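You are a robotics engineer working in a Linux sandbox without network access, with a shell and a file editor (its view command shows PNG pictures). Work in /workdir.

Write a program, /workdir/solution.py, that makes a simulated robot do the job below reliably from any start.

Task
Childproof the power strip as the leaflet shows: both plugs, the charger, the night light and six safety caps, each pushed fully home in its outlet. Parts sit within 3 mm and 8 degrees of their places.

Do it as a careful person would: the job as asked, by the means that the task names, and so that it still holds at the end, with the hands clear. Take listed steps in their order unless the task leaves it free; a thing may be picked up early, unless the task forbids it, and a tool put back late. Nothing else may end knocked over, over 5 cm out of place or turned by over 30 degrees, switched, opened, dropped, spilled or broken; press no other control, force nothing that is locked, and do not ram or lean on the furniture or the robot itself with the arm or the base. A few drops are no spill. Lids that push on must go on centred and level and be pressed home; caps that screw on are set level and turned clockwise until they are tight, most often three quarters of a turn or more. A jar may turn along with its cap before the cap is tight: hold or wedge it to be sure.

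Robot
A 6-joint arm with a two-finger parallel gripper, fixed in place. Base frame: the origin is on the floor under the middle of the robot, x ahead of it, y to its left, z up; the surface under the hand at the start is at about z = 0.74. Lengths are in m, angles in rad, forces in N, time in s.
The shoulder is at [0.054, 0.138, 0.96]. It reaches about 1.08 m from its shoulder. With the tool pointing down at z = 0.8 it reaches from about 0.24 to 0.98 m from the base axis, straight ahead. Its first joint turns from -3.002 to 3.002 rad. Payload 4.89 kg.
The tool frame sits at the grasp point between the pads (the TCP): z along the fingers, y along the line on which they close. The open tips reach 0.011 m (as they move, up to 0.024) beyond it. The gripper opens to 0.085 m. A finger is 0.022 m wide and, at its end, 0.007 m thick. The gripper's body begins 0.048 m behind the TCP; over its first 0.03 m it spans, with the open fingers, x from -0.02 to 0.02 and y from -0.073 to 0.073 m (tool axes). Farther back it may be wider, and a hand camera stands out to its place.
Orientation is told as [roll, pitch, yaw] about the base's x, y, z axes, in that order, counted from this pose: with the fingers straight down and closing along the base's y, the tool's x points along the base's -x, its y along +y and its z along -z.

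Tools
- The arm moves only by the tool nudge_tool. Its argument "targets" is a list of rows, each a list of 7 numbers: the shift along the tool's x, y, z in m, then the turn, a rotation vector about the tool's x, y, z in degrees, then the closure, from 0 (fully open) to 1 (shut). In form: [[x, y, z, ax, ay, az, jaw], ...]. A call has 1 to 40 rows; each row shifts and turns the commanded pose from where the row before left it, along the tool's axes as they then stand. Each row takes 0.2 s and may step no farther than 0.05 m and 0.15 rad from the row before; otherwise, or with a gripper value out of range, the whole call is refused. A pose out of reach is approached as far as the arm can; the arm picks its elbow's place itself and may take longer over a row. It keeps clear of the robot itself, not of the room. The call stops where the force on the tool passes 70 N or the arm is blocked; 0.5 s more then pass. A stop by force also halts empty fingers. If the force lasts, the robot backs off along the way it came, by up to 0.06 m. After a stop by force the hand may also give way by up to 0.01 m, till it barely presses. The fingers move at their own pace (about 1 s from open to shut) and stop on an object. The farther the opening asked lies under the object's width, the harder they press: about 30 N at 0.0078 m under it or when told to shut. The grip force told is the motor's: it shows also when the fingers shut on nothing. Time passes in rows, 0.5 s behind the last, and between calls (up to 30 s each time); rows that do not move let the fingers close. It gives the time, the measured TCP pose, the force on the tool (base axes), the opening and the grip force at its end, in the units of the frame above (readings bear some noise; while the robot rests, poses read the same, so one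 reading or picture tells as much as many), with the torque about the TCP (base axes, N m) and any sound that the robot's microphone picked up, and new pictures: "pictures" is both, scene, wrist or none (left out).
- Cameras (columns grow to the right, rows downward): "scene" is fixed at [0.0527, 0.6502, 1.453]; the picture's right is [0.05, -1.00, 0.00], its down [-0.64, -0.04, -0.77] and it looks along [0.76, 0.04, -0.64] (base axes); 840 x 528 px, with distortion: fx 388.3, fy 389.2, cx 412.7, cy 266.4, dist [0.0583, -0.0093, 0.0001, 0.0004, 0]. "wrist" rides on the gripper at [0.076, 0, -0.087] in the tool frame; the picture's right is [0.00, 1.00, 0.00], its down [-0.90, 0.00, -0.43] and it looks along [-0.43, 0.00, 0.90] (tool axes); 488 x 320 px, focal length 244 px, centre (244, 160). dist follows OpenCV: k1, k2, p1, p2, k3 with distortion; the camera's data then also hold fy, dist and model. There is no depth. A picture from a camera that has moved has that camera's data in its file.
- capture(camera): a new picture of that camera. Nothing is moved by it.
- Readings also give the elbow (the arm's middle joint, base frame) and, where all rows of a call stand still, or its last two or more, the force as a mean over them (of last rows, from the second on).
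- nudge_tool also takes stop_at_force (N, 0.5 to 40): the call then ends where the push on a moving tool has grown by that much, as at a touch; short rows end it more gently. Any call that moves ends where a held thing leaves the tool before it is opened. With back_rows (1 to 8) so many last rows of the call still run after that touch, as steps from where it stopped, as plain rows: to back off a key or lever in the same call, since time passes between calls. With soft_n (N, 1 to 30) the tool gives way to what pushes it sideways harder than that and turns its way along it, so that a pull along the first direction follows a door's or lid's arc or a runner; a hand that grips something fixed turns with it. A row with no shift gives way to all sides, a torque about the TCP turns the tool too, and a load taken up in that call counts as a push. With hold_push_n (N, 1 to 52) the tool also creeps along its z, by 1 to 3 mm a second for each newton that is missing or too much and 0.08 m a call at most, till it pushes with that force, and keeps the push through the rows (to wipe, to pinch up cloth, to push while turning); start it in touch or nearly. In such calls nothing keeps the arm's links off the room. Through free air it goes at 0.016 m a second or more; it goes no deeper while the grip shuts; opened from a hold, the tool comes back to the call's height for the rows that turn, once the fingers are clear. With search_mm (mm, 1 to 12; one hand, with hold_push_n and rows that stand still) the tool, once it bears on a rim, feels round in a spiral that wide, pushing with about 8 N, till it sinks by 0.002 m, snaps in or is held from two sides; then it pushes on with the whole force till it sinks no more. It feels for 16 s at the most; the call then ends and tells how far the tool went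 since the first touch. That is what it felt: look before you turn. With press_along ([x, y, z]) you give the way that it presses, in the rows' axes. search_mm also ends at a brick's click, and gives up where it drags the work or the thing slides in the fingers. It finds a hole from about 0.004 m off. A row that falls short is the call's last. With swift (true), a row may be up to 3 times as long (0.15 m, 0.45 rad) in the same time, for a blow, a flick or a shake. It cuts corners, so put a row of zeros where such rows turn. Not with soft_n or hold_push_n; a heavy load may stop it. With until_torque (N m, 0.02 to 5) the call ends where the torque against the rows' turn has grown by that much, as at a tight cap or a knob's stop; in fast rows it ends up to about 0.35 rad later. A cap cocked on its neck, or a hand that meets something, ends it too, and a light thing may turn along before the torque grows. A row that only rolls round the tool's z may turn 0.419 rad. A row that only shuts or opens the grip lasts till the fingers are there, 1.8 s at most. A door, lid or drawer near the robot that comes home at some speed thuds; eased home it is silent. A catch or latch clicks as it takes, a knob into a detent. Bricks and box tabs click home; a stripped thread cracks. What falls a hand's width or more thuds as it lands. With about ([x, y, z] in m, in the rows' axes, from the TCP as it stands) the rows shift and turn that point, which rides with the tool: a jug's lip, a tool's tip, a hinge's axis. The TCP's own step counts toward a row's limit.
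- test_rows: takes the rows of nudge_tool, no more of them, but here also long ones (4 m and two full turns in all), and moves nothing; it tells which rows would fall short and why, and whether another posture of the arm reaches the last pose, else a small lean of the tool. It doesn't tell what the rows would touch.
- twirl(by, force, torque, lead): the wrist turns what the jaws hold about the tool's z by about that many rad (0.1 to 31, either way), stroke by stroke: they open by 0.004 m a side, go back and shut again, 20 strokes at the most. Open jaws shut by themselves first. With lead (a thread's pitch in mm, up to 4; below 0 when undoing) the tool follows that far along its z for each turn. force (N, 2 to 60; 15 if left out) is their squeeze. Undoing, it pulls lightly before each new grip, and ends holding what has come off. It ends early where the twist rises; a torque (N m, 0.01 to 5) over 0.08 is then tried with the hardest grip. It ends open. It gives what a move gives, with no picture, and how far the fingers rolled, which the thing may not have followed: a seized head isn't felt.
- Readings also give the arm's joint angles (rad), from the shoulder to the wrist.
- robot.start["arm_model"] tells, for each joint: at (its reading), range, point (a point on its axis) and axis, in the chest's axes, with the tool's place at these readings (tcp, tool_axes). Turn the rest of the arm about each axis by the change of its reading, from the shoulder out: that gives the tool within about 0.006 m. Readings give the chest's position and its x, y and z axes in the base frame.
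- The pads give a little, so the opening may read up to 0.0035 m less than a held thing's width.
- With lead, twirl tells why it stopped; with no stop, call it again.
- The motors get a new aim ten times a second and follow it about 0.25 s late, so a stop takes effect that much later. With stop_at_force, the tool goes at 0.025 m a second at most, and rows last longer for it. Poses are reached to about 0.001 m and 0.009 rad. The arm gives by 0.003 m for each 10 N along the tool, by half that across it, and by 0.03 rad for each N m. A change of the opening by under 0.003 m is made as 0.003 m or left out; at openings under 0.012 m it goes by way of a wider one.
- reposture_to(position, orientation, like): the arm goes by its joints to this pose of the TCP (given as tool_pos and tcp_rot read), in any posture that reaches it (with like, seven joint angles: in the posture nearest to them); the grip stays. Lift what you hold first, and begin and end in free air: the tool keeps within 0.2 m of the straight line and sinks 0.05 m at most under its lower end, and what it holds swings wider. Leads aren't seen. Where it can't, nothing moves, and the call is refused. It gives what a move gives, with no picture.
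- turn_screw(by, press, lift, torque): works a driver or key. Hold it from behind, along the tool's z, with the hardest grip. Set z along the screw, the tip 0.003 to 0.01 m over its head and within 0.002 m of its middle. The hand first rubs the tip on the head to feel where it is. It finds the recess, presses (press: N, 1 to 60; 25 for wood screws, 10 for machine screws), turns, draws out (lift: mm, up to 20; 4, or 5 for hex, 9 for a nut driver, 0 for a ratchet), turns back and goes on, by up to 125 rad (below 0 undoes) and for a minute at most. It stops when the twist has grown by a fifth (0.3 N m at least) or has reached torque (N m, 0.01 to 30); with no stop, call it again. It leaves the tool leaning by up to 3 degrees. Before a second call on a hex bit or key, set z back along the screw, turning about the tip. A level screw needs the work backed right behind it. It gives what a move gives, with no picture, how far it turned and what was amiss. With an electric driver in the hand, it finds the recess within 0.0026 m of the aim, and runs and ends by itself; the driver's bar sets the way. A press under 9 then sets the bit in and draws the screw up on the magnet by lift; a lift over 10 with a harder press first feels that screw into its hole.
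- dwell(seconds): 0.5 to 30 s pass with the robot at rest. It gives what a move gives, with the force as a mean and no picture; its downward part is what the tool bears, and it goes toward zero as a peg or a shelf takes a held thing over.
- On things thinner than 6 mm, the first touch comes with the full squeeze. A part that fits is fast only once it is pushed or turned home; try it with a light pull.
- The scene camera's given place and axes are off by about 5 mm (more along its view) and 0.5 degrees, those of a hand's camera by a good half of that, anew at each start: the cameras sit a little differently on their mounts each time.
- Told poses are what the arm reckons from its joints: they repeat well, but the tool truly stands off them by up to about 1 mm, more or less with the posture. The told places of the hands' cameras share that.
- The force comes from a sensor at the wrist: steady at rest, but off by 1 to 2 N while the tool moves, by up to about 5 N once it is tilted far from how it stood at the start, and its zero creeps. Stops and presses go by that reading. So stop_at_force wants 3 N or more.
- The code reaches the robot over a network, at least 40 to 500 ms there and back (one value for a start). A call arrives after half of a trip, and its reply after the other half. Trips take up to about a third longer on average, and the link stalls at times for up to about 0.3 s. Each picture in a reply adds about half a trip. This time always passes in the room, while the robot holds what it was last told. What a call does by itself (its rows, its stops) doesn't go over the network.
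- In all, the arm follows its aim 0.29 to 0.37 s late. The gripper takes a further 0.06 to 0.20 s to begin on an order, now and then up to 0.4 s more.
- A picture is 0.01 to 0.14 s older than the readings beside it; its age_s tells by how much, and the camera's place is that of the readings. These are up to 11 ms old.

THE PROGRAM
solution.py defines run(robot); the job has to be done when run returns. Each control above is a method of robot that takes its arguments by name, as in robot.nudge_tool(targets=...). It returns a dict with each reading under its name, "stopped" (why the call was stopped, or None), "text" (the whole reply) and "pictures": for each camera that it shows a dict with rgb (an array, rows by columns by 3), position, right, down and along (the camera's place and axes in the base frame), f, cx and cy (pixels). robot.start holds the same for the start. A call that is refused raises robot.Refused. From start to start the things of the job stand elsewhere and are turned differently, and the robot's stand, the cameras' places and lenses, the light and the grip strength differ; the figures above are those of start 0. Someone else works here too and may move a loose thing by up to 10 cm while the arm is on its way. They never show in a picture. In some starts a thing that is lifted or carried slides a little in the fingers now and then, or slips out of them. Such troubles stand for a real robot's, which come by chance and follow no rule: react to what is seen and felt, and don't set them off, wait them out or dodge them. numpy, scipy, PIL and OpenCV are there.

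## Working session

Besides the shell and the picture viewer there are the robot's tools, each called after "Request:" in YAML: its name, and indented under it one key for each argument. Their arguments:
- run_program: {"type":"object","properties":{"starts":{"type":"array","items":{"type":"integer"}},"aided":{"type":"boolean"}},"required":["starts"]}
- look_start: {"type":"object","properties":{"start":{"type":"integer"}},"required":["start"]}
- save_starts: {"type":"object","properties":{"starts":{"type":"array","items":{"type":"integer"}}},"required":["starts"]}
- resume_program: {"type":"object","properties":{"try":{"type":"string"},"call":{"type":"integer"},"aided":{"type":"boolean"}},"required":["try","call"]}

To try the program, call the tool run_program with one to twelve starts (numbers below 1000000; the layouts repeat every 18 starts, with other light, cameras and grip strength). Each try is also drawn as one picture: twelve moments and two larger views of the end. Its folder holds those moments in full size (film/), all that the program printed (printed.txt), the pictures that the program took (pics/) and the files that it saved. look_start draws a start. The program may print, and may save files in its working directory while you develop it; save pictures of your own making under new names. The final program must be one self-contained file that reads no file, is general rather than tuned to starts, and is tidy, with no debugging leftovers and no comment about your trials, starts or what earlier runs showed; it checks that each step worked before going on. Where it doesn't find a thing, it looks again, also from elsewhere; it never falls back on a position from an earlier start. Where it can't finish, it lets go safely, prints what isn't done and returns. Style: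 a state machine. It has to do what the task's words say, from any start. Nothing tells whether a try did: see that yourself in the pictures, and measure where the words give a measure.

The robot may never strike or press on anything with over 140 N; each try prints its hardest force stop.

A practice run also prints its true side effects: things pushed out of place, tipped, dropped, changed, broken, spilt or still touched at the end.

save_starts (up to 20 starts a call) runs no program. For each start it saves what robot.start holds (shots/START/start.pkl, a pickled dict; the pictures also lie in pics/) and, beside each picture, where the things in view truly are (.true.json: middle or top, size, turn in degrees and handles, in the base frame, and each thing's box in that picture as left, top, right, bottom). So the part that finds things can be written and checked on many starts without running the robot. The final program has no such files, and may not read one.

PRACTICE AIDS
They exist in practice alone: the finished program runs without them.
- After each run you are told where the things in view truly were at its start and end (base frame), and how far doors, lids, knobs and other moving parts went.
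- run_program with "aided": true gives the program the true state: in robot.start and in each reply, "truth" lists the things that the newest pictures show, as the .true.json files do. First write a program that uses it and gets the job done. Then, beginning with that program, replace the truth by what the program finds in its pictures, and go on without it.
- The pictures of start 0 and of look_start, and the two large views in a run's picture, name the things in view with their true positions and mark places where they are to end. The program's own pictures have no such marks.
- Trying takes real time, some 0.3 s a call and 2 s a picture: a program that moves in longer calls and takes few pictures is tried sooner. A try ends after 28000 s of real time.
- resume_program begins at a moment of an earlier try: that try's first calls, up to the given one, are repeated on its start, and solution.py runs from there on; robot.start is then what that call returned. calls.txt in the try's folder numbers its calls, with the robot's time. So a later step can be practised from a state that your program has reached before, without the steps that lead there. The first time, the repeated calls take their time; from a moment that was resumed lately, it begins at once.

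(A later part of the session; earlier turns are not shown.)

Request:
run_program:
  starts: [192,193,194,195,196,197,199,200,202,203,205,209]
  aided: true

```text
start 192: the program ran to its end; ended at 830 s after 423 calls; force stops 0; side effects: none; picture: runs/036_start192/film.png
truly, at the start (base frame, m): safety cap middle [0.347, 0.468, 0.755], turned -160.0 degrees; safety cap middle [0.614, 0.675, 0.755], turned 35.0 degrees; safety cap middle [0.77, 0.516, 0.755], turned 69.0 degrees; safety cap middle [0.445, 0.494, 0.755], turned -129.0 degrees; safety cap middle [0.292, 0.747, 0.755], turned -88.0 degrees; safety cap middle [0.608, 0.366, 0.755], turned -143.0 degrees; phone charger middle [0.85, 0.284, 0.754], turned -8.0 degrees; night light middle [0.748, 0.206, 0.758], turned -76.0 degrees; baby monitor plug middle [0.527, 0.727, 0.749], turned -115.0 degrees; sound machine plug middle [0.907, 0.339, 0.749], turned 25.0 degrees
truly, at the end (base frame, m): safety cap middle [0.566, 0.538, 0.771], turned 135.0 degrees; safety cap middle [0.685, 0.419, 0.771], turned -45.0 degrees; safety cap middle [0.647, 0.54, 0.771], turned 135.0 degrees; safety cap middle [0.726, 0.46, 0.771], turned 135.0 degrees; safety cap middle [0.646, 0.459, 0.771], turned -45.0 degrees; safety cap middle [0.687, 0.5, 0.771], turned 135.0 degrees; phone charger middle [0.606, 0.499, 0.781], turned 135.0 degrees; night light middle [0.725, 0.38, 0.787], turned 135.0 degrees; baby monitor plug middle [0.607, 0.579, 0.784], turned 135.0 degrees; sound machine plug middle [0.766, 0.421, 0.784], turned 135.0 degrees; cap holder middle [0.442, 0.671, 0.75], turned -49.0 degrees
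#349 insert: the teal plug's blades don't find the slots
#423 All ten outlets are filled as the leaflet shows.
SETBACKS 1 stagings 1 snaps 10

start 193: the program ran to its end; ended at 703 s after 341 calls; force stops 0; side effects: none; picture: runs/036_start193/film.png
truly, at the start (base frame, m): safety cap middle [0.767, 0.611, 0.755], turned -142.0 degrees; safety cap middle [0.629, 0.334, 0.755], turned 108.0 degrees; safety cap middle [0.584, 0.457, 0.755], turned -150.0 degrees; safety cap middle [0.667, 0.381, 0.755], turned 59.0 degrees; safety cap middle [0.454, 0.513, 0.755], turned 121.0 degrees; safety cap middle [0.422, 0.733, 0.755], turned 105.0 degrees; phone charger middle [0.881, 0.167, 0.754], turned 2.0 degrees; night light middle [1.012, 0.133, 0.758], turned -33.0 degrees; baby monitor plug middle [0.638, 0.696, 0.749], turned -99.0 degrees; sound machine plug middle [1.001, 0.309, 0.749], turned 46.0 degrees
truly, at the end (base frame, m): safety cap middle [0.753, 0.504, 0.771], turned 135.0 degrees; safety cap middle [0.832, 0.425, 0.771], turned 135.0 degrees; safety cap middle [0.672, 0.503, 0.771], turned 135.0 degrees; safety cap middle [0.792, 0.465, 0.771], turned 135.0 degrees; safety cap middle [0.751, 0.424, 0.771], turned 135.0 degrees; safety cap middle [0.791, 0.384, 0.771], turned 135.0 degrees; phone charger middle [0.712, 0.464, 0.781], turned 135.0 degrees; night light middle [0.831, 0.345, 0.787], turned 135.0 degrees; baby monitor plug middle [0.713, 0.544, 0.784], turned 135.0 degrees; sound machine plug middle [0.872, 0.385, 0.784], turned 135.0 degrees; cap holder middle [0.555, 0.626, 0.75], turned -45.0 degrees
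#341 All ten outlets are filled as the leaflet shows.
SETBACKS 0 stagings 1 snaps 10

start 194: the program ran to its end; ended at 675 s after 357 calls; force stops 0; side effects: none; picture: runs/036_start194/film.png
truly, at the start (base frame, m): safety cap middle [0.423, 0.369, 0.755], turned 40.0 degrees; safety cap middle [0.508, 0.362, 0.755], turned 2.0 degrees; safety cap middle [0.658, 0.257, 0.755], turned 167.0 degrees; safety cap middle [0.69, 0.539, 0.755], turned 125.0 degrees; safety cap middle [0.596, 0.683, 0.755], turned 83.0 degrees; safety cap middle [0.336, 0.528, 0.755], turned 171.0 degrees; phone charger middle [0.829, 0.097, 0.754], turned -4.0 degrees; night light middle [0.956, 0.038, 0.758], turned -48.0 degrees; baby monitor plug middle [0.597, 0.604, 0.749], turned -131.0 degrees; sound machine plug middle [1.047, 0.252, 0.749], turned 27.0 degrees
truly, at the end (base frame, m): safety cap middle [0.637, 0.397, 0.771], turned -45.0 degrees; safety cap middle [0.797, 0.319, 0.771], turned -45.0 degrees; safety cap middle [0.757, 0.359, 0.771], turned 134.0 degrees; safety cap middle [0.718, 0.398, 0.771], turned 135.0 degrees; safety cap middle [0.716, 0.317, 0.771], turned 136.0 degrees; safety cap middle [0.756, 0.278, 0.771], turned 135.0 degrees; phone charger middle [0.677, 0.357, 0.781], turned 135.0 degrees; night light middle [0.796, 0.238, 0.787], turned 135.0 degrees; baby monitor plug middle [0.678, 0.438, 0.784], turned 135.0 degrees; sound machine plug middle [0.837, 0.28, 0.784], turned 135.0 degrees
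#357 All ten outlets are filled as the leaflet shows.
SETBACKS 0 stagings 1 snaps 10

start 195: the program ran to its end; ended at 657 s after 348 calls; force stops 0; side effects: none; picture: runs/036_start195/film.png
truly, at the start (base frame, m): safety cap middle [0.254, 0.574, 0.755], turned 71.0 degrees; safety cap middle [0.256, 0.681, 0.755], turned -59.0 degrees; safety cap middle [0.392, 0.376, 0.755], turned 132.0 degrees; safety cap middle [0.602, 0.621, 0.755], turned 149.0 degrees; safety cap middle [0.426, 0.432, 0.755], turned 62.0 degrees; safety cap middle [0.593, 0.317, 0.755], turned -157.0 degrees; phone charger middle [0.81, 0.202, 0.754], turned -57.0 degrees; night light middle [0.838, 0.3, 0.758], turned -96.0 degrees; baby monitor plug middle [0.548, 0.698, 0.749], turned -141.0 degrees; sound machine plug middle [0.904, 0.35, 0.749], turned 35.0 degrees
truly, at the end (base frame, m): safety cap middle [0.531, 0.503, 0.771], turned 135.0 degrees; safety cap middle [0.65, 0.384, 0.771], turned -45.0 degrees; safety cap middle [0.691, 0.425, 0.771], turned 135.0 degrees; safety cap middle [0.61, 0.424, 0.771], turned 135.0 degrees; safety cap middle [0.651, 0.465, 0.771], turned 135.0 degrees; safety cap middle [0.612, 0.504, 0.771], turned 135.0 degrees; phone charger middle [0.571, 0.463, 0.781], turned 135.0 degrees; night light middle [0.69, 0.344, 0.787], turned 135.0 degrees; baby monitor plug middle [0.572, 0.543, 0.784], turned 135.0 degrees; sound machine plug middle [0.731, 0.385, 0.784], turned 135.0 degrees; cap holder middle [0.418, 0.625, 0.75], turned -47.0 degrees
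#348 All ten outlets are filled as the leaflet shows.
SETBACKS 0 stagings 1 snaps 10

start 196: the program ran to its end; ended at 779 s after 358 calls; force stops 0; side effects: none; picture: runs/036_start196/film.png
truly, at the start (base frame, m): safety cap middle [0.418, 0.796, 0.755], turned 147.0 degrees; safety cap middle [0.374, 0.501, 0.755], turned -139.0 degrees; safety cap middle [0.618, 0.678, 0.755], turned 23.0 degrees; safety cap middle [0.372, 0.602, 0.755], turned 163.0 degrees; safety cap middle [0.51, 0.723, 0.754], turned 76.0 degrees; safety cap middle [0.621, 0.345, 0.755], turned -161.0 degrees; phone charger middle [0.85, 0.259, 0.754], turned -39.0 degrees; night light middle [0.943, 0.24, 0.758], turned -66.0 degrees; baby monitor plug middle [0.549, 0.753, 0.749], turned -119.0 degrees; sound machine plug middle [0.914, 0.38, 0.749], turned 36.0 degrees
truly, at the end (base frame, m): safety cap middle [0.685, 0.419, 0.771], turned 135.0 degrees; safety cap middle [0.726, 0.46, 0.771], turned 135.0 degrees; safety cap middle [0.647, 0.54, 0.771], turned -45.0 degrees; safety cap middle [0.566, 0.538, 0.771], turned 135.0 degrees; safety cap middle [0.646, 0.459, 0.771], turned 135.0 degrees; safety cap middle [0.687, 0.5, 0.771], turned 135.0 degrees; phone charger middle [0.606, 0.499, 0.781], turned 136.0 degrees; night light middle [0.725, 0.38, 0.787], turned 135.0 degrees; baby monitor plug middle [0.608, 0.579, 0.784], turned 135.0 degrees; sound machine plug middle [0.765, 0.42, 0.784], turned 135.0 degrees; cap holder middle [0.449, 0.661, 0.75], turned -45.0 degrees
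#358 All ten outlets are filled as the leaflet shows.
SETBACKS 0 stagings 2 snaps 10

start 197: the program ran to its end; ended at 666 s after 341 calls; force stops 0; side effects: none; picture: runs/036_start197/film.png
truly, at the start (base frame, m): safety cap middle [0.382, 0.296, 0.755], turned -166.0 degrees; safety cap middle [0.62, 0.144, 0.755], turned -72.0 degrees; safety cap middle [0.547, 0.269, 0.755], turned -175.0 degrees; safety cap middle [0.59, 0.575, 0.755], turned -56.0 degrees; safety cap middle [0.758, 0.391, 0.755], turned 50.0 degrees; safety cap middle [0.357, 0.505, 0.755], turned 20.0 degrees; phone charger middle [0.824, 0.089, 0.754], turned -19.0 degrees; night light middle [0.978, 0.031, 0.758], turned -62.0 degrees; baby monitor plug middle [0.634, 0.518, 0.749], turned -123.0 degrees; sound machine plug middle [0.924, 0.127, 0.749], turned 52.0 degrees
truly, at the end (base frame, m): safety cap middle [0.681, 0.282, 0.771], turned 135.0 degrees; safety cap middle [0.761, 0.284, 0.771], turned -45.0 degrees; safety cap middle [0.722, 0.323, 0.771], turned 135.0 degrees; safety cap middle [0.602, 0.362, 0.771], turned -45.0 degrees; safety cap middle [0.682, 0.363, 0.771], turned 135.0 degrees; safety cap middle [0.72, 0.243, 0.771], turned -45.0 degrees; phone charger middle [0.641, 0.322, 0.781], turned -45.0 degrees; night light middle [0.76, 0.203, 0.787], turned -45.0 degrees; baby monitor plug middle [0.643, 0.403, 0.784], turned 135.0 degrees; sound machine plug middle [0.801, 0.245, 0.784], turned 135.0 degrees; cap holder middle [0.485, 0.467, 0.75], turned -45.0 degrees
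#341 All ten outlets are filled as the leaflet shows.
SETBACKS 0 stagings 0 snaps 10

start 199: the program ran to its end; ended at 863 s after 433 calls; force stops 1, the hardest at 70 N; side effects: none; picture: runs/036_start199/film.png
truly, at the start (base frame, m): safety cap middle [0.47, 0.685, 0.755], turned -107.0 degrees; safety cap middle [0.248, 0.495, 0.755], turned -134.0 degrees; safety cap middle [0.551, 0.364, 0.755], turned 124.0 degrees; safety cap middle [0.485, 0.774, 0.755], turned 47.0 degrees; safety cap middle [0.443, 0.325, 0.755], turned 27.0 degrees; safety cap middle [0.722, 0.548, 0.755], turned 49.0 degrees; phone charger middle [0.822, 0.203, 0.754], turned -14.0 degrees; night light middle [0.859, 0.296, 0.758], turned -52.0 degrees; baby monitor plug middle [0.519, 0.644, 0.749], turned -129.0 degrees; sound machine plug middle [0.947, 0.237, 0.749], turned 63.0 degrees
truly, at the end (base frame, m): safety cap middle [0.531, 0.503, 0.771], turned -45.0 degrees; safety cap middle [0.61, 0.424, 0.771], turned 135.0 degrees; safety cap middle [0.651, 0.465, 0.771], turned 135.0 degrees; safety cap middle [0.65, 0.384, 0.771], turned -45.0 degrees; safety cap middle [0.691, 0.425, 0.771], turned -45.0 degrees; safety cap middle [0.611, 0.504, 0.771], turned 135.0 degrees; phone charger middle [0.571, 0.464, 0.781], turned 135.0 degrees; night light middle [0.689, 0.345, 0.787], turned 135.0 degrees; baby monitor plug middle [0.572, 0.544, 0.784], turned 135.0 degrees; sound machine plug middle [0.731, 0.386, 0.784], turned 136.0 degrees; cap holder middle [0.431, 0.605, 0.75], turned -52.0 degrees
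#377 press: the teal plug stands 7.6 mm proud
#433 All ten outlets are filled as the leaflet shows.
SETBACKS 1 stagings 2 snaps 10

start 200: the program ran to its end; ended at 781 s after 363 calls; force stops 0; side effects: none; picture: runs/036_start200/film.png
truly, at the start (base frame, m): safety cap middle [0.367, 0.619, 0.755], turned -104.0 degrees; safety cap middle [0.578, 0.569, 0.751], turned 50.0 degrees; safety cap middle [0.562, 0.441, 0.755], turned -67.0 degrees; safety cap middle [0.626, 0.802, 0.755], turned 116.0 degrees; safety cap middle [0.502, 0.468, 0.755], turned 118.0 degrees; safety cap middle [0.697, 0.314, 0.755], turned 23.0 degrees; phone charger middle [0.809, 0.258, 0.754], turned -60.0 degrees; night light middle [0.859, 0.143, 0.758], turned -89.0 degrees; baby monitor plug middle [0.692, 0.659, 0.749], turned -114.0 degrees; sound machine plug middle [1.02, 0.283, 0.749], turned 54.0 degrees
truly, at the end (base frame, m): safety cap middle [0.716, 0.459, 0.771], turned -45.0 degrees; safety cap middle [0.756, 0.42, 0.771], turned 135.0 degrees; safety cap middle [0.717, 0.54, 0.771], turned -45.0 degrees; safety cap middle [0.637, 0.538, 0.771], turned 135.0 degrees; safety cap middle [0.797, 0.461, 0.771], turned 135.0 degrees; safety cap middle [0.757, 0.5, 0.771], turned -45.0 degrees; phone charger middle [0.677, 0.499, 0.781], turned 135.0 degrees; night light middle [0.795, 0.38, 0.787], turned 135.0 degrees; baby monitor plug middle [0.678, 0.579, 0.784], turned 135.0 degrees; sound machine plug middle [0.836, 0.421, 0.784], turned 135.0 degrees; cap holder middle [0.519, 0.661, 0.75], turned -45.0 degrees
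#37 pick: the fingers met something on the way to the cap
#222 pick: the night light isn't where it was
#363 All ten outlets are filled as the leaflet shows.
SETBACKS 2 stagings 1 snaps 10

start 202: the program ran to its end; ended at 835 s after 355 calls; force stops 0; side effects: none; picture: runs/036_start202/film.png
truly, at the start (base frame, m): safety cap middle [0.713, 0.57, 0.755], turned 91.0 degrees; safety cap middle [0.705, 0.345, 0.755], turned -48.0 degrees; safety cap middle [0.891, 0.487, 0.755], turned 174.0 degrees; safety cap middle [0.833, 0.542, 0.755], turned 43.0 degrees; safety cap middle [0.506, 0.411, 0.755], turned 22.0 degrees; safety cap middle [0.637, 0.42, 0.755], turned -155.0 degrees; phone charger middle [0.883, 0.188, 0.754], turned -15.0 degrees; night light middle [1.066, 0.095, 0.758], turned -37.0 degrees; baby monitor plug middle [0.755, 0.658, 0.749], turned -124.0 degrees; sound machine plug middle [1.074, 0.218, 0.749], turned 48.0 degrees
truly, at the end (base frame, m): safety cap middle [0.787, 0.389, 0.771], turned 135.0 degrees; safety cap middle [0.867, 0.39, 0.771], turned -45.0 degrees; safety cap middle [0.828, 0.43, 0.771], turned 135.0 degrees; safety cap middle [0.788, 0.469, 0.771], turned -46.0 degrees; safety cap middle [0.826, 0.349, 0.771], turned -45.0 degrees; safety cap middle [0.708, 0.468, 0.771], turned 135.0 degrees; phone charger middle [0.747, 0.428, 0.781], turned 135.0 degrees; night light middle [0.866, 0.309, 0.787], turned 135.0 degrees; baby monitor plug middle [0.749, 0.509, 0.784], turned 135.0 degrees; sound machine plug middle [0.907, 0.35, 0.784], turned 135.0 degrees
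#355 All ten outlets are filled as the leaflet shows.
SETBACKS 0 stagings 2 snaps 10

start 203: the program ran to its end; ended at 635 s after 329 calls; force stops 0; side effects: none; picture: runs/036_start203/film.png
truly, at the start (base frame, m): safety cap middle [0.345, 0.697, 0.751], turned 16.0 degrees; safety cap middle [0.587, 0.329, 0.755], turned 111.0 degrees; safety cap middle [0.325, 0.427, 0.755], turned -122.0 degrees; safety cap middle [0.487, 0.824, 0.755], turned 24.0 degrees; safety cap middle [0.53, 0.384, 0.755], turned 77.0 degrees; safety cap middle [0.456, 0.424, 0.755], turned 138.0 degrees; phone charger middle [0.645, 0.241, 0.754], turned -9.0 degrees; night light middle [0.684, 0.167, 0.758], turned -37.0 degrees; baby monitor plug middle [0.488, 0.733, 0.749], turned -142.0 degrees; sound machine plug middle [0.874, 0.259, 0.749], turned 47.0 degrees; cap holder middle [0.432, 0.628, 0.75], turned -54.0 degrees
truly, at the end (base frame, m): safety cap middle [0.61, 0.424, 0.771], turned -45.0 degrees; safety cap middle [0.651, 0.465, 0.771], turned 135.0 degrees; safety cap middle [0.531, 0.503, 0.771], turned -46.0 degrees; safety cap middle [0.65, 0.384, 0.771], turned -45.0 degrees; safety cap middle [0.612, 0.504, 0.771], turned 135.0 degrees; safety cap middle [0.691, 0.425, 0.771], turned 135.0 degrees; phone charger middle [0.571, 0.463, 0.781], turned 135.0 degrees; night light middle [0.69, 0.344, 0.787], turned -45.0 degrees; baby monitor plug middle [0.572, 0.544, 0.784], turned 135.0 degrees; sound machine plug middle [0.731, 0.386, 0.784], turned 136.0 degrees; cap holder middle [0.432, 0.628, 0.75], turned -54.0 degrees
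#329 All ten outlets are filled as the leaflet shows.
SETBACKS 0 stagings 0 snaps 10

start 205: the program ran to its end; ended at 705 s after 372 calls; force stops 0; side effects: none; picture: runs/036_start205/film.png
truly, at the start (base frame, m): safety cap middle [0.431, 0.414, 0.755], turned -135.0 degrees; safety cap middle [0.55, 0.358, 0.755], turned -40.0 degrees; safety cap middle [0.596, 0.281, 0.755], turned 38.0 degrees; safety cap middle [0.39, 0.341, 0.755], turned 17.0 degrees; safety cap middle [0.557, 0.798, 0.754], turned 90.0 degrees; safety cap middle [0.348, 0.406, 0.755], turned -141.0 degrees; phone charger middle [0.904, 0.116, 0.754], turned -5.0 degrees; night light middle [0.854, -0.017, 0.758], turned -31.0 degrees; baby monitor plug middle [0.595, 0.63, 0.749], turned -153.0 degrees; sound machine plug middle [1.007, 0.145, 0.749], turned 57.0 degrees; cap holder middle [0.52, 0.524, 0.75], turned -29.0 degrees
truly, at the end (base frame, m): safety cap middle [0.797, 0.319, 0.771], turned 135.0 degrees; safety cap middle [0.757, 0.359, 0.771], turned -45.0 degrees; safety cap middle [0.718, 0.398, 0.771], turned -45.0 degrees; safety cap middle [0.637, 0.397, 0.771], turned -45.0 degrees; safety cap middle [0.756, 0.278, 0.771], turned -45.0 degrees; safety cap middle [0.716, 0.318, 0.771], turned 135.0 degrees; phone charger middle [0.677, 0.358, 0.781], turned -45.0 degrees; night light middle [0.796, 0.239, 0.787], turned 135.0 degrees; baby monitor plug middle [0.678, 0.438, 0.784], turned 135.0 degrees; sound machine plug middle [0.837, 0.279, 0.784], turned 135.0 degrees; cap holder middle [0.52, 0.524, 0.75], turned -29.0 degrees
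#372 All ten outlets are filled as the leaflet shows.
SETBACKS 0 stagings 2 snaps 10

start 209: the program ran to its end; ended at 778 s after 411 calls; force stops 0; side effects: none; picture: runs/036_start209/film.png
truly, at the start (base frame, m): safety cap middle [0.514, 0.402, 0.755], turned -144.0 degrees; safety cap middle [0.61, 0.619, 0.755], turned -21.0 degrees; safety cap middle [0.233, 0.548, 0.755], turned 106.0 degrees; safety cap middle [0.282, 0.477, 0.755], turned 97.0 degrees; safety cap middle [0.738, 0.545, 0.755], turned 18.0 degrees; safety cap middle [0.635, 0.266, 0.755], turned -17.0 degrees; phone charger middle [0.703, 0.126, 0.754], turned -8.0 degrees; night light middle [0.968, 0.147, 0.758], turned -81.0 degrees; baby monitor plug middle [0.535, 0.682, 0.749], turned -152.0 degrees; sound machine plug middle [0.895, 0.277, 0.749], turned 23.0 degrees; cap holder middle [0.436, 0.601, 0.75], turned -45.0 degrees
truly, at the end (base frame, m): safety cap middle [0.726, 0.39, 0.771], turned 135.0 degrees; safety cap middle [0.566, 0.467, 0.771], turned -45.0 degrees; safety cap middle [0.646, 0.388, 0.771], turned 135.0 degrees; safety cap middle [0.685, 0.349, 0.771], turned -45.0 degrees; safety cap middle [0.647, 0.469, 0.771], turned -45.0 degrees; safety cap middle [0.687, 0.429, 0.771], turned -45.0 degrees; phone charger middle [0.606, 0.428, 0.781], turned 135.0 degrees; night light middle [0.725, 0.309, 0.787], turned -45.0 degrees; baby monitor plug middle [0.608, 0.508, 0.784], turned 134.0 degrees; sound machine plug middle [0.766, 0.35, 0.784], turned 135.0 degrees; cap holder middle [0.436, 0.601, 0.75], turned -45.0 degrees
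#219 carry: a move fell short: stopped in row 7: the held thing left the tool; the commanded pose is now the measured one
#268 carry: a move fell short: stopped in row 30: the held thing left the tool; the commanded pose is now the measured one
#411 All ten outlets are filled as the leaflet shows.
SETBACKS 2 stagings 2 snaps 10
```

```bash
cd /workdir; ls; wc -l src/*.py; cat mk.sh; ls runs | tail -15
```

```text
__pycache__
dev
mk.sh
pics
runs
shots
solution.py
src
start0
    90 src/a_geometry.py
    60 src/b_kin.py
   121 src/c_shapes.py
   246 src/d_view.py
   186 src/e_fit.py
    87 src/f_arm.py
   118 src/g_space.py
   217 src/h_world.py
   303 src/i_grips.py
   503 src/k_job.py
  1931 total
#!/bin/bash
cd /workdir; cat src/[a-y]_*.py "$@" > solution.py; python3 -m py_compile solution.py && wc -l solution.py
035_start189
035_start190
035_start191
036_start192
036_start193
036_start194
036_start195
036_start196
036_start197
036_start199
036_start200
036_start202
036_start203
036_start205
036_start209
```

```bash
cd /workdir; cat src/k_job.py
```

```text
# ----------------------------------------------------------------------------------------------- the job

TABLE_HEIGHT = 0.74
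OVERVIEW = [(0, -0.04), (-0.3, -0.17), (-0.33, 0.12), (0, 0.1), (0.33, 0.1), (0.3, -0.17), (0, -0.2)]
OUTSKIRTS = [(-0.5, -0.3), (-0.5, 0.15), (-0.15, 0.15), (0.15, 0.15), (0.5, 0.1), (0.5, -0.3), (0, -0.35)]
BEHIND = 0.1  # a plug is led along this line behind the strip
MOST_SETBACKS = 10
State = enum.Enum("State", "FIND_STRIP SURVEY CALIBRATE CHOOSE SEARCH LOCATE PLAN PICK PUT_DOWN LEAD RIGHT CARRY INSERT PRESS "
                           "RECOVER LOOK_ROUND INSPECT PARK DONE")


class Job:
    """Each state is a method of the same name, which gives the next state or raises Trouble."""

    def __init__(self, robot):
        self.arm, self.kinematics = Arm(robot), Kinematics(robot.start)
        self.first_scene = View(robot.start["pictures"]["scene"], Mount())
        self.world = self.outlet = self.part = self.plan_in_hand = None
        self.setbacks = {outlet: 0 for outlet in [None, *OUTLETS]}
        self.views, self.calibrated = [], False
        self.trail = []  # where the held part was picked, and led
        self.mishap = None  # where the hand was when a step went wrong
        self.disturbed = set()  # outlets whose parts may have been knocked
        self.searches = self.misses = self.stagings = self.inspections = 0

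    def run(self):
        state = State.FIND_STRIP
        for _ in range(1500):
            try:
                state = getattr(self, state.name.lower())()
            except Trouble as trouble:
                print(f"{state.name.lower()}: {trouble}")
                self.setbacks[self.outlet] += 1
                self.mishap = self.arm.tool[:3, 3]
                state = State.DONE if state is State.PARK else State.PARK if self.setbacks[None] > MOST_SETBACKS else State.RECOVER
            if state is State.DONE:
                break
        missing = [f"{kind} in the {row} row, outlet {column + 1}" for (row, column), kind in LEAFLET
                   if self.world is None or (row, column) not in self.world.home]
        print("Not done: " + "; ".join(missing) if missing else "All ten outlets are filled as the leaflet shows.")

    # ------------------------------------------------------------------------------- moving and looking

    @property
    def kind(self):
        return dict(LEAFLET)[self.outlet]

    def go(self, goals):
        """Go to the first of these tool poses to which there is a way."""
        arm, held = self.arm, self.arm.hold is not None
        space = self.world.space(without=self.part if held else None)
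        load = apply(arm.hold, corners_of(self.kind)) if held else None
        for goal in goals[:12]:
            way = space.way(arm.aim, goal, arm.width if held else arm.opening, load)
            if way:
                return arm.travel(way)
        raise NoWay("there is no clear way")

    def set_fingers(self, opening):
        """Set the empty fingers to this opening, where they have the room for it."""
        arm, space = self.arm, self.world.space()
        if abs(opening - arm.opening) < 0.003:
            return
        if min(space.clearance(arm.aim, width)[1][0] for width in (opening, arm.opening)) < 0.012 or arm.aim[2, 3] < self.world.floor + 0.05:
            self.go([space.over(arm.aim, self.world.floor + height) for height in (0.125, 0.16, 0.1, 0.2)])
        arm.set_opening(opening)

    def picture(self):
        view = self.arm.picture()
        self.world.read_colours(view)
        return view

    def look(self, target, distance, cost):
        self.set_fingers(Arm.OPEN)
        self.go(self.world.space().viewpoints(target, distance, self.arm.aim, cost))
        return self.arm.picture()

    def look_down(self, spots, distance=0.42):
        """Pictures from high over these spots, given along and across the strip; those out of reach are left out."""
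        strip, views = self.world.strip, []

        def cost(sight, axes):
            return 5 * (1 + sight[:, 2]) + 0.8 * np.linalg.norm(unit(axes[:, :, 1] * [1, 1, 0]) + strip[:3, 0], axis=1)

        for u, v in spots:
            with contextlib.suppress(NoWay):
                views.append(self.look(apply(strip, [u, v, -STRIP_HEIGHT]), distance, cost))
        return views

    def look_closely(self, target, earlier=(), distance=0.185):
        """A picture from near by, from a side that the earlier ones weren't taken from."""
        def cost(sight, axes):
            alike = [np.clip(55 * DEG - np.arccos(np.clip(sight @ unit(target - view.eye), -1, 1)), 0, 2) for view in earlier]
            return 3 * np.abs(sight[:, 2] + 0.85) + 2.5 * np.sum(alike, 0)

        view = self.look(target, distance, cost)
        self.world.read_colours(view)
        return view

    def fingertip_poses(self, point, opening, yaws):
        """Tool poses that bring an edge of the finger tips to this point from above, the best first."""
        space, poses = self.world.space(), []
        for yaw, pitch, side in itertools.product(yaws, range(5, 41, 5), (-1, 1)):
            T = pose(tool_axes(yaw, side * pitch * DEG))
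            poses.append(shifted(T, point - lowest_tip(T, opening)))
        poses = np.array(poses)
        room, gap = np.min([space.clearance(pose(p=Z * rise) @ poses, opening) for rise in (0.003, 0.02)], 0)
        travel = np.abs(self.kinematics.solve(poses)[0] - self.kinematics.solve(self.arm.aim)[0]).max(1)
        cost = 3 * lean_of(poses) + 0.1 * travel + 4 * np.clip(0.1 - room, 0, 1)
        return [poses[i] for i in np.argsort(cost) if room[i] > 0.01 and gap[i] > 0.0005]

    def touch(self, point, opening, yaws=np.arange(24) * 15 * DEG, coming=0.0):
        """Set the finger tips down on what should lie at this point; gives how much higher it lies.

        They may come with a wider opening, which they keep until they are just over it.
        """
        self.set_fingers(max(coming, opening))
        self.go([shifted(T, Z * 0.014) for T in self.fingertip_poses(point, opening, yaws)])
        self.arm.set_opening(opening)
        self.arm.settle()
        if not self.arm.feel_down(0.02, 4):
            raise Trouble("the finger tips met nothing")
        return self.tips_over(point)

    def tips_over(self, point):
        return lowest_tip(self.arm.tool, self.arm.width)[2] - point[2]

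    def holding(self):
        return self.arm.hold is not None and self.arm.width > self.plan_in_hand.grip.width - 0.006

    def let_go(self):
        """Open a little and draw the fingers back."""
        arm = self.arm
        arm.set_opening(min(max(arm.width + SPARE, self.plan_in_hand.grip.opening), Arm.OPEN))
        arm.hold = None
        arm.travel(between(arm.aim, backed(arm.aim), 0.01))

    def lift(self):
        """Draw the held part straight up, out of any slots that its blades are in."""
        arm = self.arm
        arm.follow(between(arm.aim, shifted(arm.aim, Z * 0.035), 0.005), stop_at_force=40)
        if arm.stopped or not self.holding():
            self.let_go()
            raise Trouble(f"the {self.kind} can't be lifted")

    def seated(self, outlet, kind, view):
        """Whether the picture shows this kind of part upright in the outlet."""
        seat = self.world.seat(outlet)
        if find_outlet(view, self.world.strip, OUTLETS[outlet], 0.003)[1] > 0.9:
            return False
        tops = apply(seat, [[x, y, top_of(kind) - 0.002] for x in (-0.008, 0.008) for y in (-0.003, 0.003)])
        return sample(view.colour(SHAPES[kind][0].colour), view.project(tops)[None], 0.0).mean() > 0.4

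    # ------------------------------------------------------------------------------------ getting ready

    def find_strip(self):
        top = TABLE_HEIGHT + STRIP_HEIGHT
        strip = find_strip(self.first_scene if self.setbacks[None] == 0 else self.arm.scene(), top)
        high = Space(self.kinematics, TABLE_HEIGHT, [(Piece((0, 0, 0), (4000, 4000, 600)), pose(p=Z * TABLE_HEIGHT))])
        for angle in np.array([0, 35, 70, -35, -70]) * DEG:
            if strip is None:
                way = high.way(self.arm.aim, pose(tool_axes(angle), 0.55 * heading(angle) + Z * (top + 0.36)), Arm.OPEN)
                if way:
                    self.arm.travel(way)
                    strip = find_strip(self.arm.picture(), top)
        if strip is None:
            raise Trouble("the power strip isn't to be seen")
        self.world = World(self.kinematics, strip)
        return State.SURVEY

    def survey(self):
        world, mount = self.world, self.arm.mount
        self.views = self.look_down(OVERVIEW)
        found = (find_strip(view, world.strip[2, 3], world.strip[:3, 3], 0.3) for view in self.views)
        strip, misfit = next((strip for strip in found if strip is not None), None), np.inf
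        if strip is not None:
            strip, misfit = calibrate(self.views, strip, mount, world.strip[2, 3], 0.01)
        if misfit > 1.5:
            self.world = None
            raise Trouble("the hand camera doesn't show the outlets where they should be")
        world.strip = strip
        balance_white(self.views, strip, mount)
        for view in self.views:
            view.refresh()
        world.map_table(self.views)
        world.spot_parts(self.views)
        return State.CALIBRATE

    def calibrate(self):
        """Feel how high the strip's top lies, and fit the camera's mount to near pictures from all round."""
        world, views = self.world, list(self.views)
        for angle in np.arange(4) * np.pi / 2 + bearing(world.strip[:3, 0]):
            def cost(sight, axes, angle=angle):
                return np.linalg.norm(axes[:, :, 1] - heading(angle), axis=1) + 3 * np.abs(sight[:, 2] + 0.9)

            views.append(self.look(world.strip[:3, 3], 0.2, cost))
        point = apply(world.strip, [-0.028, 0, 0])
        top = point[2] + self.touch(point, 0.0)
        self.arm.shift(Z * 0.02)
        world.strip, misfit = calibrate(views, world.strip, self.arm.mount, top, 0.0001)
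        if misfit > 1.5 or abs(top - point[2]) > 0.006:
            raise Trouble("touch and pictures don't agree on the strip")
        self.calibrated = True
        return State.CHOOSE

    # ------------------------------------------------------------------------------- one part after another

    def choose(self):
        world = self.world
        outlet = next((o for o, _ in LEAFLET if o not in world.home and self.setbacks[o] <= MOST_SETBACKS), None)
        if outlet != self.outlet:
            self.outlet, self.searches, self.misses, self.stagings = outlet, 0, 0, 0
        if outlet is None:
            return State.INSPECT
        parts = [part for part in world.loose if part.kind == self.kind]
        if not parts or min(part.setbacks for part in parts) > 2 + self.searches:
            return State.SEARCH
        seat = world.seat(outlet)[:3, 3]
        self.part = min(parts, key=lambda part: 0.3 * part.setbacks + 2 * max(0.8 - part.share, 0) - 1.5 * world.on_strip(part)
                        + np.linalg.norm(part.place - seat))
        return State.LOCATE

    def search(self):
        self.searches += 1
        self.world.spot_parts(self.look_down(OVERVIEW if self.searches % 2 else OUTSKIRTS))
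        if self.searches > 2 and not any(part.kind == self.kind for part in self.world.loose):
            self.setbacks[self.outlet] += 2
            raise Trouble(f"no {self.kind} is to be seen")
        return State.CHOOSE

    def locate(self):
        """Make out how the part lies.  White or black on the strip can't be made out; then only its place is sought."""
        world, part, views = self.world, self.part, []
        part.pose = None
        views.append(self.look_closely(part.place))
        for least in (0.6, 0.5, 0.4):
            views.append(self.look_closely(part.place, views))
            blends_in = world.on_strip(part) and MARKS[part.kind][0] in ("white", "black")
            if blends_in and len(views) < 4:
                continue
            world.spot_parts(views, part.place, part if len(views) == 2 or self.misses > 3 else None)
            if part not in world.loose:
                self.misses += 1
                if self.misses > 6:
                    raise Trouble(f"what looked like the {part.kind} doesn't from near by")
                return State.CHOOSE
            if not blends_in and part.setbacks % 5 != 4:
                levels = {float(world.support(part.place, reach)) for reach in (-0.015, 0.015)}
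                T, share = recognise(views, part.kind, part.place, levels)
                if share > least:
                    part.pose, part.place = T, apply(T, SHAPES[part.kind][0].centre)
                    break
        return State.PLAN

    def plan(self):
        self.plan_in_hand = Planner(self.world, self.part, self.outlet, self.arm.aim).choose()
        if self.plan_in_hand is None or self.stagings > 15:
            raise Trouble(f"no grip is found on the {self.kind}")
        return State.PICK

    def still_there(self):
        """Whether a new picture shows the part lying as it did."""
        part, view = self.part, self.picture()
        T, share = refine([view], SHAPES[part.kind], part.pose, part.pose, level_prior(0.004, 0.1))
        across = np.linalg.norm(np.cross(apply(T, SHAPES[part.kind][0].centre) - part.place, unit(part.place - view.eye)))
        return share > 0.3 and across < 0.003 and apart(T, part.pose)[1] < 7 * DEG

    def pick(self):
        arm, part, plan, grip = self.arm, self.part, self.plan_in_hand, self.plan_in_hand.grip
        self.set_fingers(grip.opening)
        self.go([backed(part.pose @ grip.tool)])
        if not plan.rough and part.setbacks % 2 == 0 and not self.still_there():
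            raise Trouble(f"the {part.kind} isn't where it was")
        arm.follow(between(arm.aim, part.pose @ grip.tool, 0.005), stop_at_force=8)
        if arm.stopped:
            raise Trouble(f"the fingers met something on the way to the {part.kind}")
        arm.settle()
        arm.set_opening(max(grip.width - 0.011, 0.0))
        self.trail = [arm.aim]
        arm.hold = squared(inverse(arm.tool) @ part.pose, grip, part.kind) if grip.square else inverse(grip.tool)
        if not grip.width - 0.0045 < arm.width < (grip.width + 0.003 if grip.square else grip.opening - 0.003):
            trouble = Trouble(f"the fingers shut to {arm.width / MM:.0f} mm, which isn't the {part.kind}'s width")
            self.let_go()
            raise trouble
        if plan.rough or self.world.on_strip(part):
            self.lift()
        if not plan.final:
            return State.PUT_DOWN
        return State.LEAD if corded(part.kind) else State.CARRY

    def set_down(self, tool):
        """Lower the held part on to the table, which it should meet with the tool at this pose."""
        arm = self.arm
        under = self.world.floor - apply(tool @ arm.hold, corners_of(self.kind))[:, 2].min()
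        self.go([shifted(tool, Z * (HOVER + max(under, 0)))])
        if arm.feel_down(HOVER + 0.0015, 4):
            arm.push_down(1.5, 3)
        self.part.pose, self.part.place = None, apply(arm.tool @ arm.hold, SHAPES[self.kind][0].centre)

    def put_down(self):
        part, plan = self.part, self.plan_in_hand
        self.stagings += 1
        self.set_down(plan.goal @ inverse(self.arm.hold))
        part.tried += (plan.goal[:3, 3],)
        self.let_go()
        return State.LOCATE

    def lead_by(self, u, v):
        """Take a plug to this place along and across the strip, if the arm gets there; it leans back as far as its reach demands."""
        plan, point = self.plan_in_hand, apply(self.world.strip, [u, v, 0.06])
        T = pose((plan.goal @ plan.grip.tool)[:3, :3], point)
        upright = turned(T, unit(np.cross(T[:3, 2], -Z)) * lean_of(T))
        axis = np.cross(unit((point - self.kinematics.origin) * [1, 1, 0]), Z)
        tools = [turned(upright, axis * lean * DEG) for lean in range(20, 61, 10)]
        with contextlib.suppress(NoWay):
            self.go([T for T, room in zip(tools, self.kinematics.solve(tools)[1]) if room > 0.02])
            self.trail.append(self.arm.aim)

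    def lead(self):
        """Take a plug round the end of the strip, so that its cord isn't laid over the outlets."""
        u, v, _ = apply(inverse(self.world.strip), self.arm.tool[:3, 3])
        end = STRIP_BODY.centre[0] + np.sign(OUTLETS[self.outlet][0]) * (STRIP_BODY.half[0] + 0.06)
        if v < STRIP_BODY.half[1]:
            if abs(u) < abs(end):
                self.lead_by(end, v)
            self.lead_by(end, BEHIND)
        return State.CARRY if self.plan_in_hand.upright else State.RIGHT

    def right(self):
        """Turn a plug upright between the pads: its blades are pushed against the strip's back wall."""
        arm, plan, back = self.arm, self.plan_in_hand, self.world.strip[:3, 1]
        planner = Planner(self.world, self.part, self.outlet, arm.aim)
        for _ in range(3):
            way = planner.righting(plan.grip)
            if way is None:
                break
            _, stroke, righted, plan.goal = way
            self.go([shifted(stroke[0], 0.006 * back)])
            arm.follow(between(arm.aim, stroke[0]) + stroke[1:], stop_at_force=40)
            arm.shift(0.01 * back)
            arm.shift(0.03 * Z)
            arm.hold = inverse(righted.tool)
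            view = self.look_from_behind()
            T, share = fit_held_plug(view, SHAPES[self.kind], arm.tool @ arm.hold, blade_corner(righted))
            if share < 0.35 or lean_of(inverse(T) @ arm.tool) > LEAN + 22 * DEG or not self.holding():
                break
            arm.hold = inverse(arm.tool) @ T
            plan.grip = replace(plan.grip, tool=inverse(arm.hold))
            if lean_of(plan.grip.tool) < LEAN + 9 * DEG and np.isfinite(planner.strains([plan.grip], plan.goal, "up")[0]):
                return State.CARRY
        raise Trouble(f"the {self.kind} can't be turned upright")

    def look_from_behind(self):
        """A picture from behind the outlet, which shows it beside the held plug."""
        over, back = shifted(self.plan_in_hand.goal, Z * HOVER), self.world.strip[:3, 1]
        self.go([shifted(over, step * back) @ inverse(self.arm.hold) for step in (0.05, 0.035, 0.02, 0.0)])
        return self.picture()

    def cord_in_the_way(self):
        view = self.look_from_behind()
        cord = view.colour(SHAPES[self.kind][0].colour) * ~view.cover(SHAPES[self.kind], self.arm.tool @ self.arm.hold, 5)
        face = plane_grid(self.plan_in_hand.goal, (-0.015, 0.015), (-0.012, 0.012), MM)
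        return sample(np.float32(cord), view.project(face), 0.0).mean() > 0.03

    def draw_cord(self):
        """Draw a plug's cord out straight behind the strip, and come back."""
        device, outlet = self.world.device_for(self.outlet), OUTLETS[self.outlet]
        if device is not None:
            u, v, _ = apply(inverse(self.world.strip), device)
            self.lead_by(u - np.sign(outlet[0]) * np.sqrt(max((CORD - 0.05) ** 2 - (v - BEHIND) ** 2, 0)), BEHIND)
            self.lead_by(outlet[0], BEHIND)

    def carry(self):
        if corded(self.kind):
            if self.part.setbacks % 3 == 2:
                self.draw_cord()
            for _ in range(3):
                if not self.cord_in_the_way():
                    break
                self.draw_cord()
        self.go([shifted(self.plan_in_hand.goal, Z * HOVER) @ inverse(self.arm.hold)])
        if not self.holding():
            raise Trouble(f"the {self.kind} has left the fingers")
        return State.INSERT

    def proud(self):
        """How far the held part stands over its seat."""
        return (self.arm.tool @ self.arm.hold)[2, 3] - self.plan_in_hand.goal[2, 3]

    def insert(self):
        arm, seat = self.arm, self.plan_in_hand.goal
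        arm.follow(between(arm.aim, shifted(seat, Z * (BLADE + 2.5) * MM) @ inverse(arm.hold), 0.006), stop_at_force=6)
        if arm.stopped:  # the blades bear on the outlet already: the part has slid in the fingers
            arm.hold = inverse(arm.tool) @ shifted(arm.tool @ arm.hold, Z * (BLADE * MM - self.proud()))
        arm.settle()
        arm.heard = ""
        arm.push_down(9, 3, search_mm=4)
        if self.proud() > 0.011 or not self.holding():
            raise Trouble(f"the {self.kind}'s blades don't find the slots")
        arm.push_down(22, 6)
        arm.push_down(2, 5)
        home = "snap" in arm.heard and abs(self.proud()) < 0.003
        self.part.pose, self.part.place = seat, apply(seat, SHAPES[self.kind][0].centre)
        self.let_go()
        return self.finish_part() if home and corded(self.kind) else State.PRESS

    def press(self):
        """Press the part home with the finger tips; on a plug they stand either side of the cord."""
        arm, seat = self.arm, self.world.seat(self.outlet)
        point = apply(seat, Z * top_of(self.kind))
        if corded(self.kind):
            proud = self.touch(point, 0.013, bearing(seat[:3, 1]) + np.array([0, np.pi]), coming=0.04)
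        else:
            proud = self.touch(point, 0.0)
        for force in (15, 24, 33, 42, 50):
            if proud > 0.012 or force > 33 and (proud < 0.0012 or "snap" in arm.heard):
                break
            arm.push_down(force, 5)
            if force > 24:
                arm.push_down(5, 5)
                proud = self.tips_over(point)
        if corded(self.kind):
            arm.follow([shifted(arm.aim, Z * 0.004)])
            arm.set_opening(0.03)
        arm.shift(Z * 0.02)
        if not (abs(proud) < 0.0012 or "snap" in arm.heard and abs(proud) < 0.005):
            raise Trouble(f"the {self.kind} stands {proud / MM:.1f} mm proud")
        return self.finish_part()

    def finish_part(self):
        self.world.loose = [part for part in self.world.loose if part is not self.part]
        self.world.home[self.outlet], self.part = self.kind, None
        return State.CHOOSE

    def recover(self):
        """Put back what the hand still holds, by the way that it came, or note where it was lost."""
        arm, part = self.arm, self.part
        if self.world is None:
            return State.FIND_STRIP
        if part is None:
            return State.CHOOSE if self.calibrated else State.SURVEY
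        part.setbacks += 1
        if self.holding():
            self.lift()
            while len(self.trail) > 1:
                self.go([self.trail.pop()])
            if self.trail:
                self.set_down(self.trail.pop())
            else:
                arm.feel_down(0.15, 4)
            self.let_go()
        elif arm.hold is not None:
            place = apply(arm.tool @ arm.hold, SHAPES[self.kind][0].centre)
            arm.hold, part.pose, part.place = None, None, np.r_[place[:2], self.world.support(place) + 0.015]
        return State.LOOK_ROUND

    def look_round(self):
        """See where the part has got to, and what lies where the step went wrong."""
        world, part = self.world, self.part
        mishap = np.r_[self.mishap[:2], world.support(self.mishap) + 0.015]
        for place in [part.place] + [mishap] * int(np.linalg.norm(mishap - part.place) > 0.08):
            self.disturbed |= {outlet for outlet in world.home if np.linalg.norm(world.seat(outlet)[:3, 3] - place) < 0.07}
            views = []
            for _ in range(4):
                views.append(self.look_closely(place, views, 0.27))
            part.pose = None
            world.spot_parts(views, place)
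        return State.CHOOSE

    def press_again(self, outlet):
        del self.world.home[outlet]
        self.outlet, self.part, self.arm.heard = outlet, None, ""
        return State.PRESS

    def inspect(self):
        """Feel for the parts that may have been knocked, then look at every outlet and feel for those that don't show there."""
        world = self.world
        for outlet, _ in LEAFLET:
            if outlet in self.disturbed and outlet in world.home:
                self.disturbed.remove(outlet)
                return self.press_again(outlet)
        self.inspections += 1
        if self.inspections > 3:
            return State.PARK
        views = self.look_down([(-0.06, 0), (0.06, 0)], 0.25)
        for outlet, kind in world.home.items():
            if not any(self.seated(outlet, kind, view) for view in views):
                return self.press_again(outlet)
        return State.PARK

    def park(self):
        arm = self.arm
        if self.world is not None:
            self.set_fingers(Arm.OPEN)
            front = apply(self.world.strip, [0, -0.25, 0.22])
            self.go([pose(tool_axes(yaw), front) for yaw in bearing(-arm.aim[:3, 0]) + np.arange(8) * np.pi / 4])
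        return State.DONE


def run(robot):
    Job(robot).run()
```

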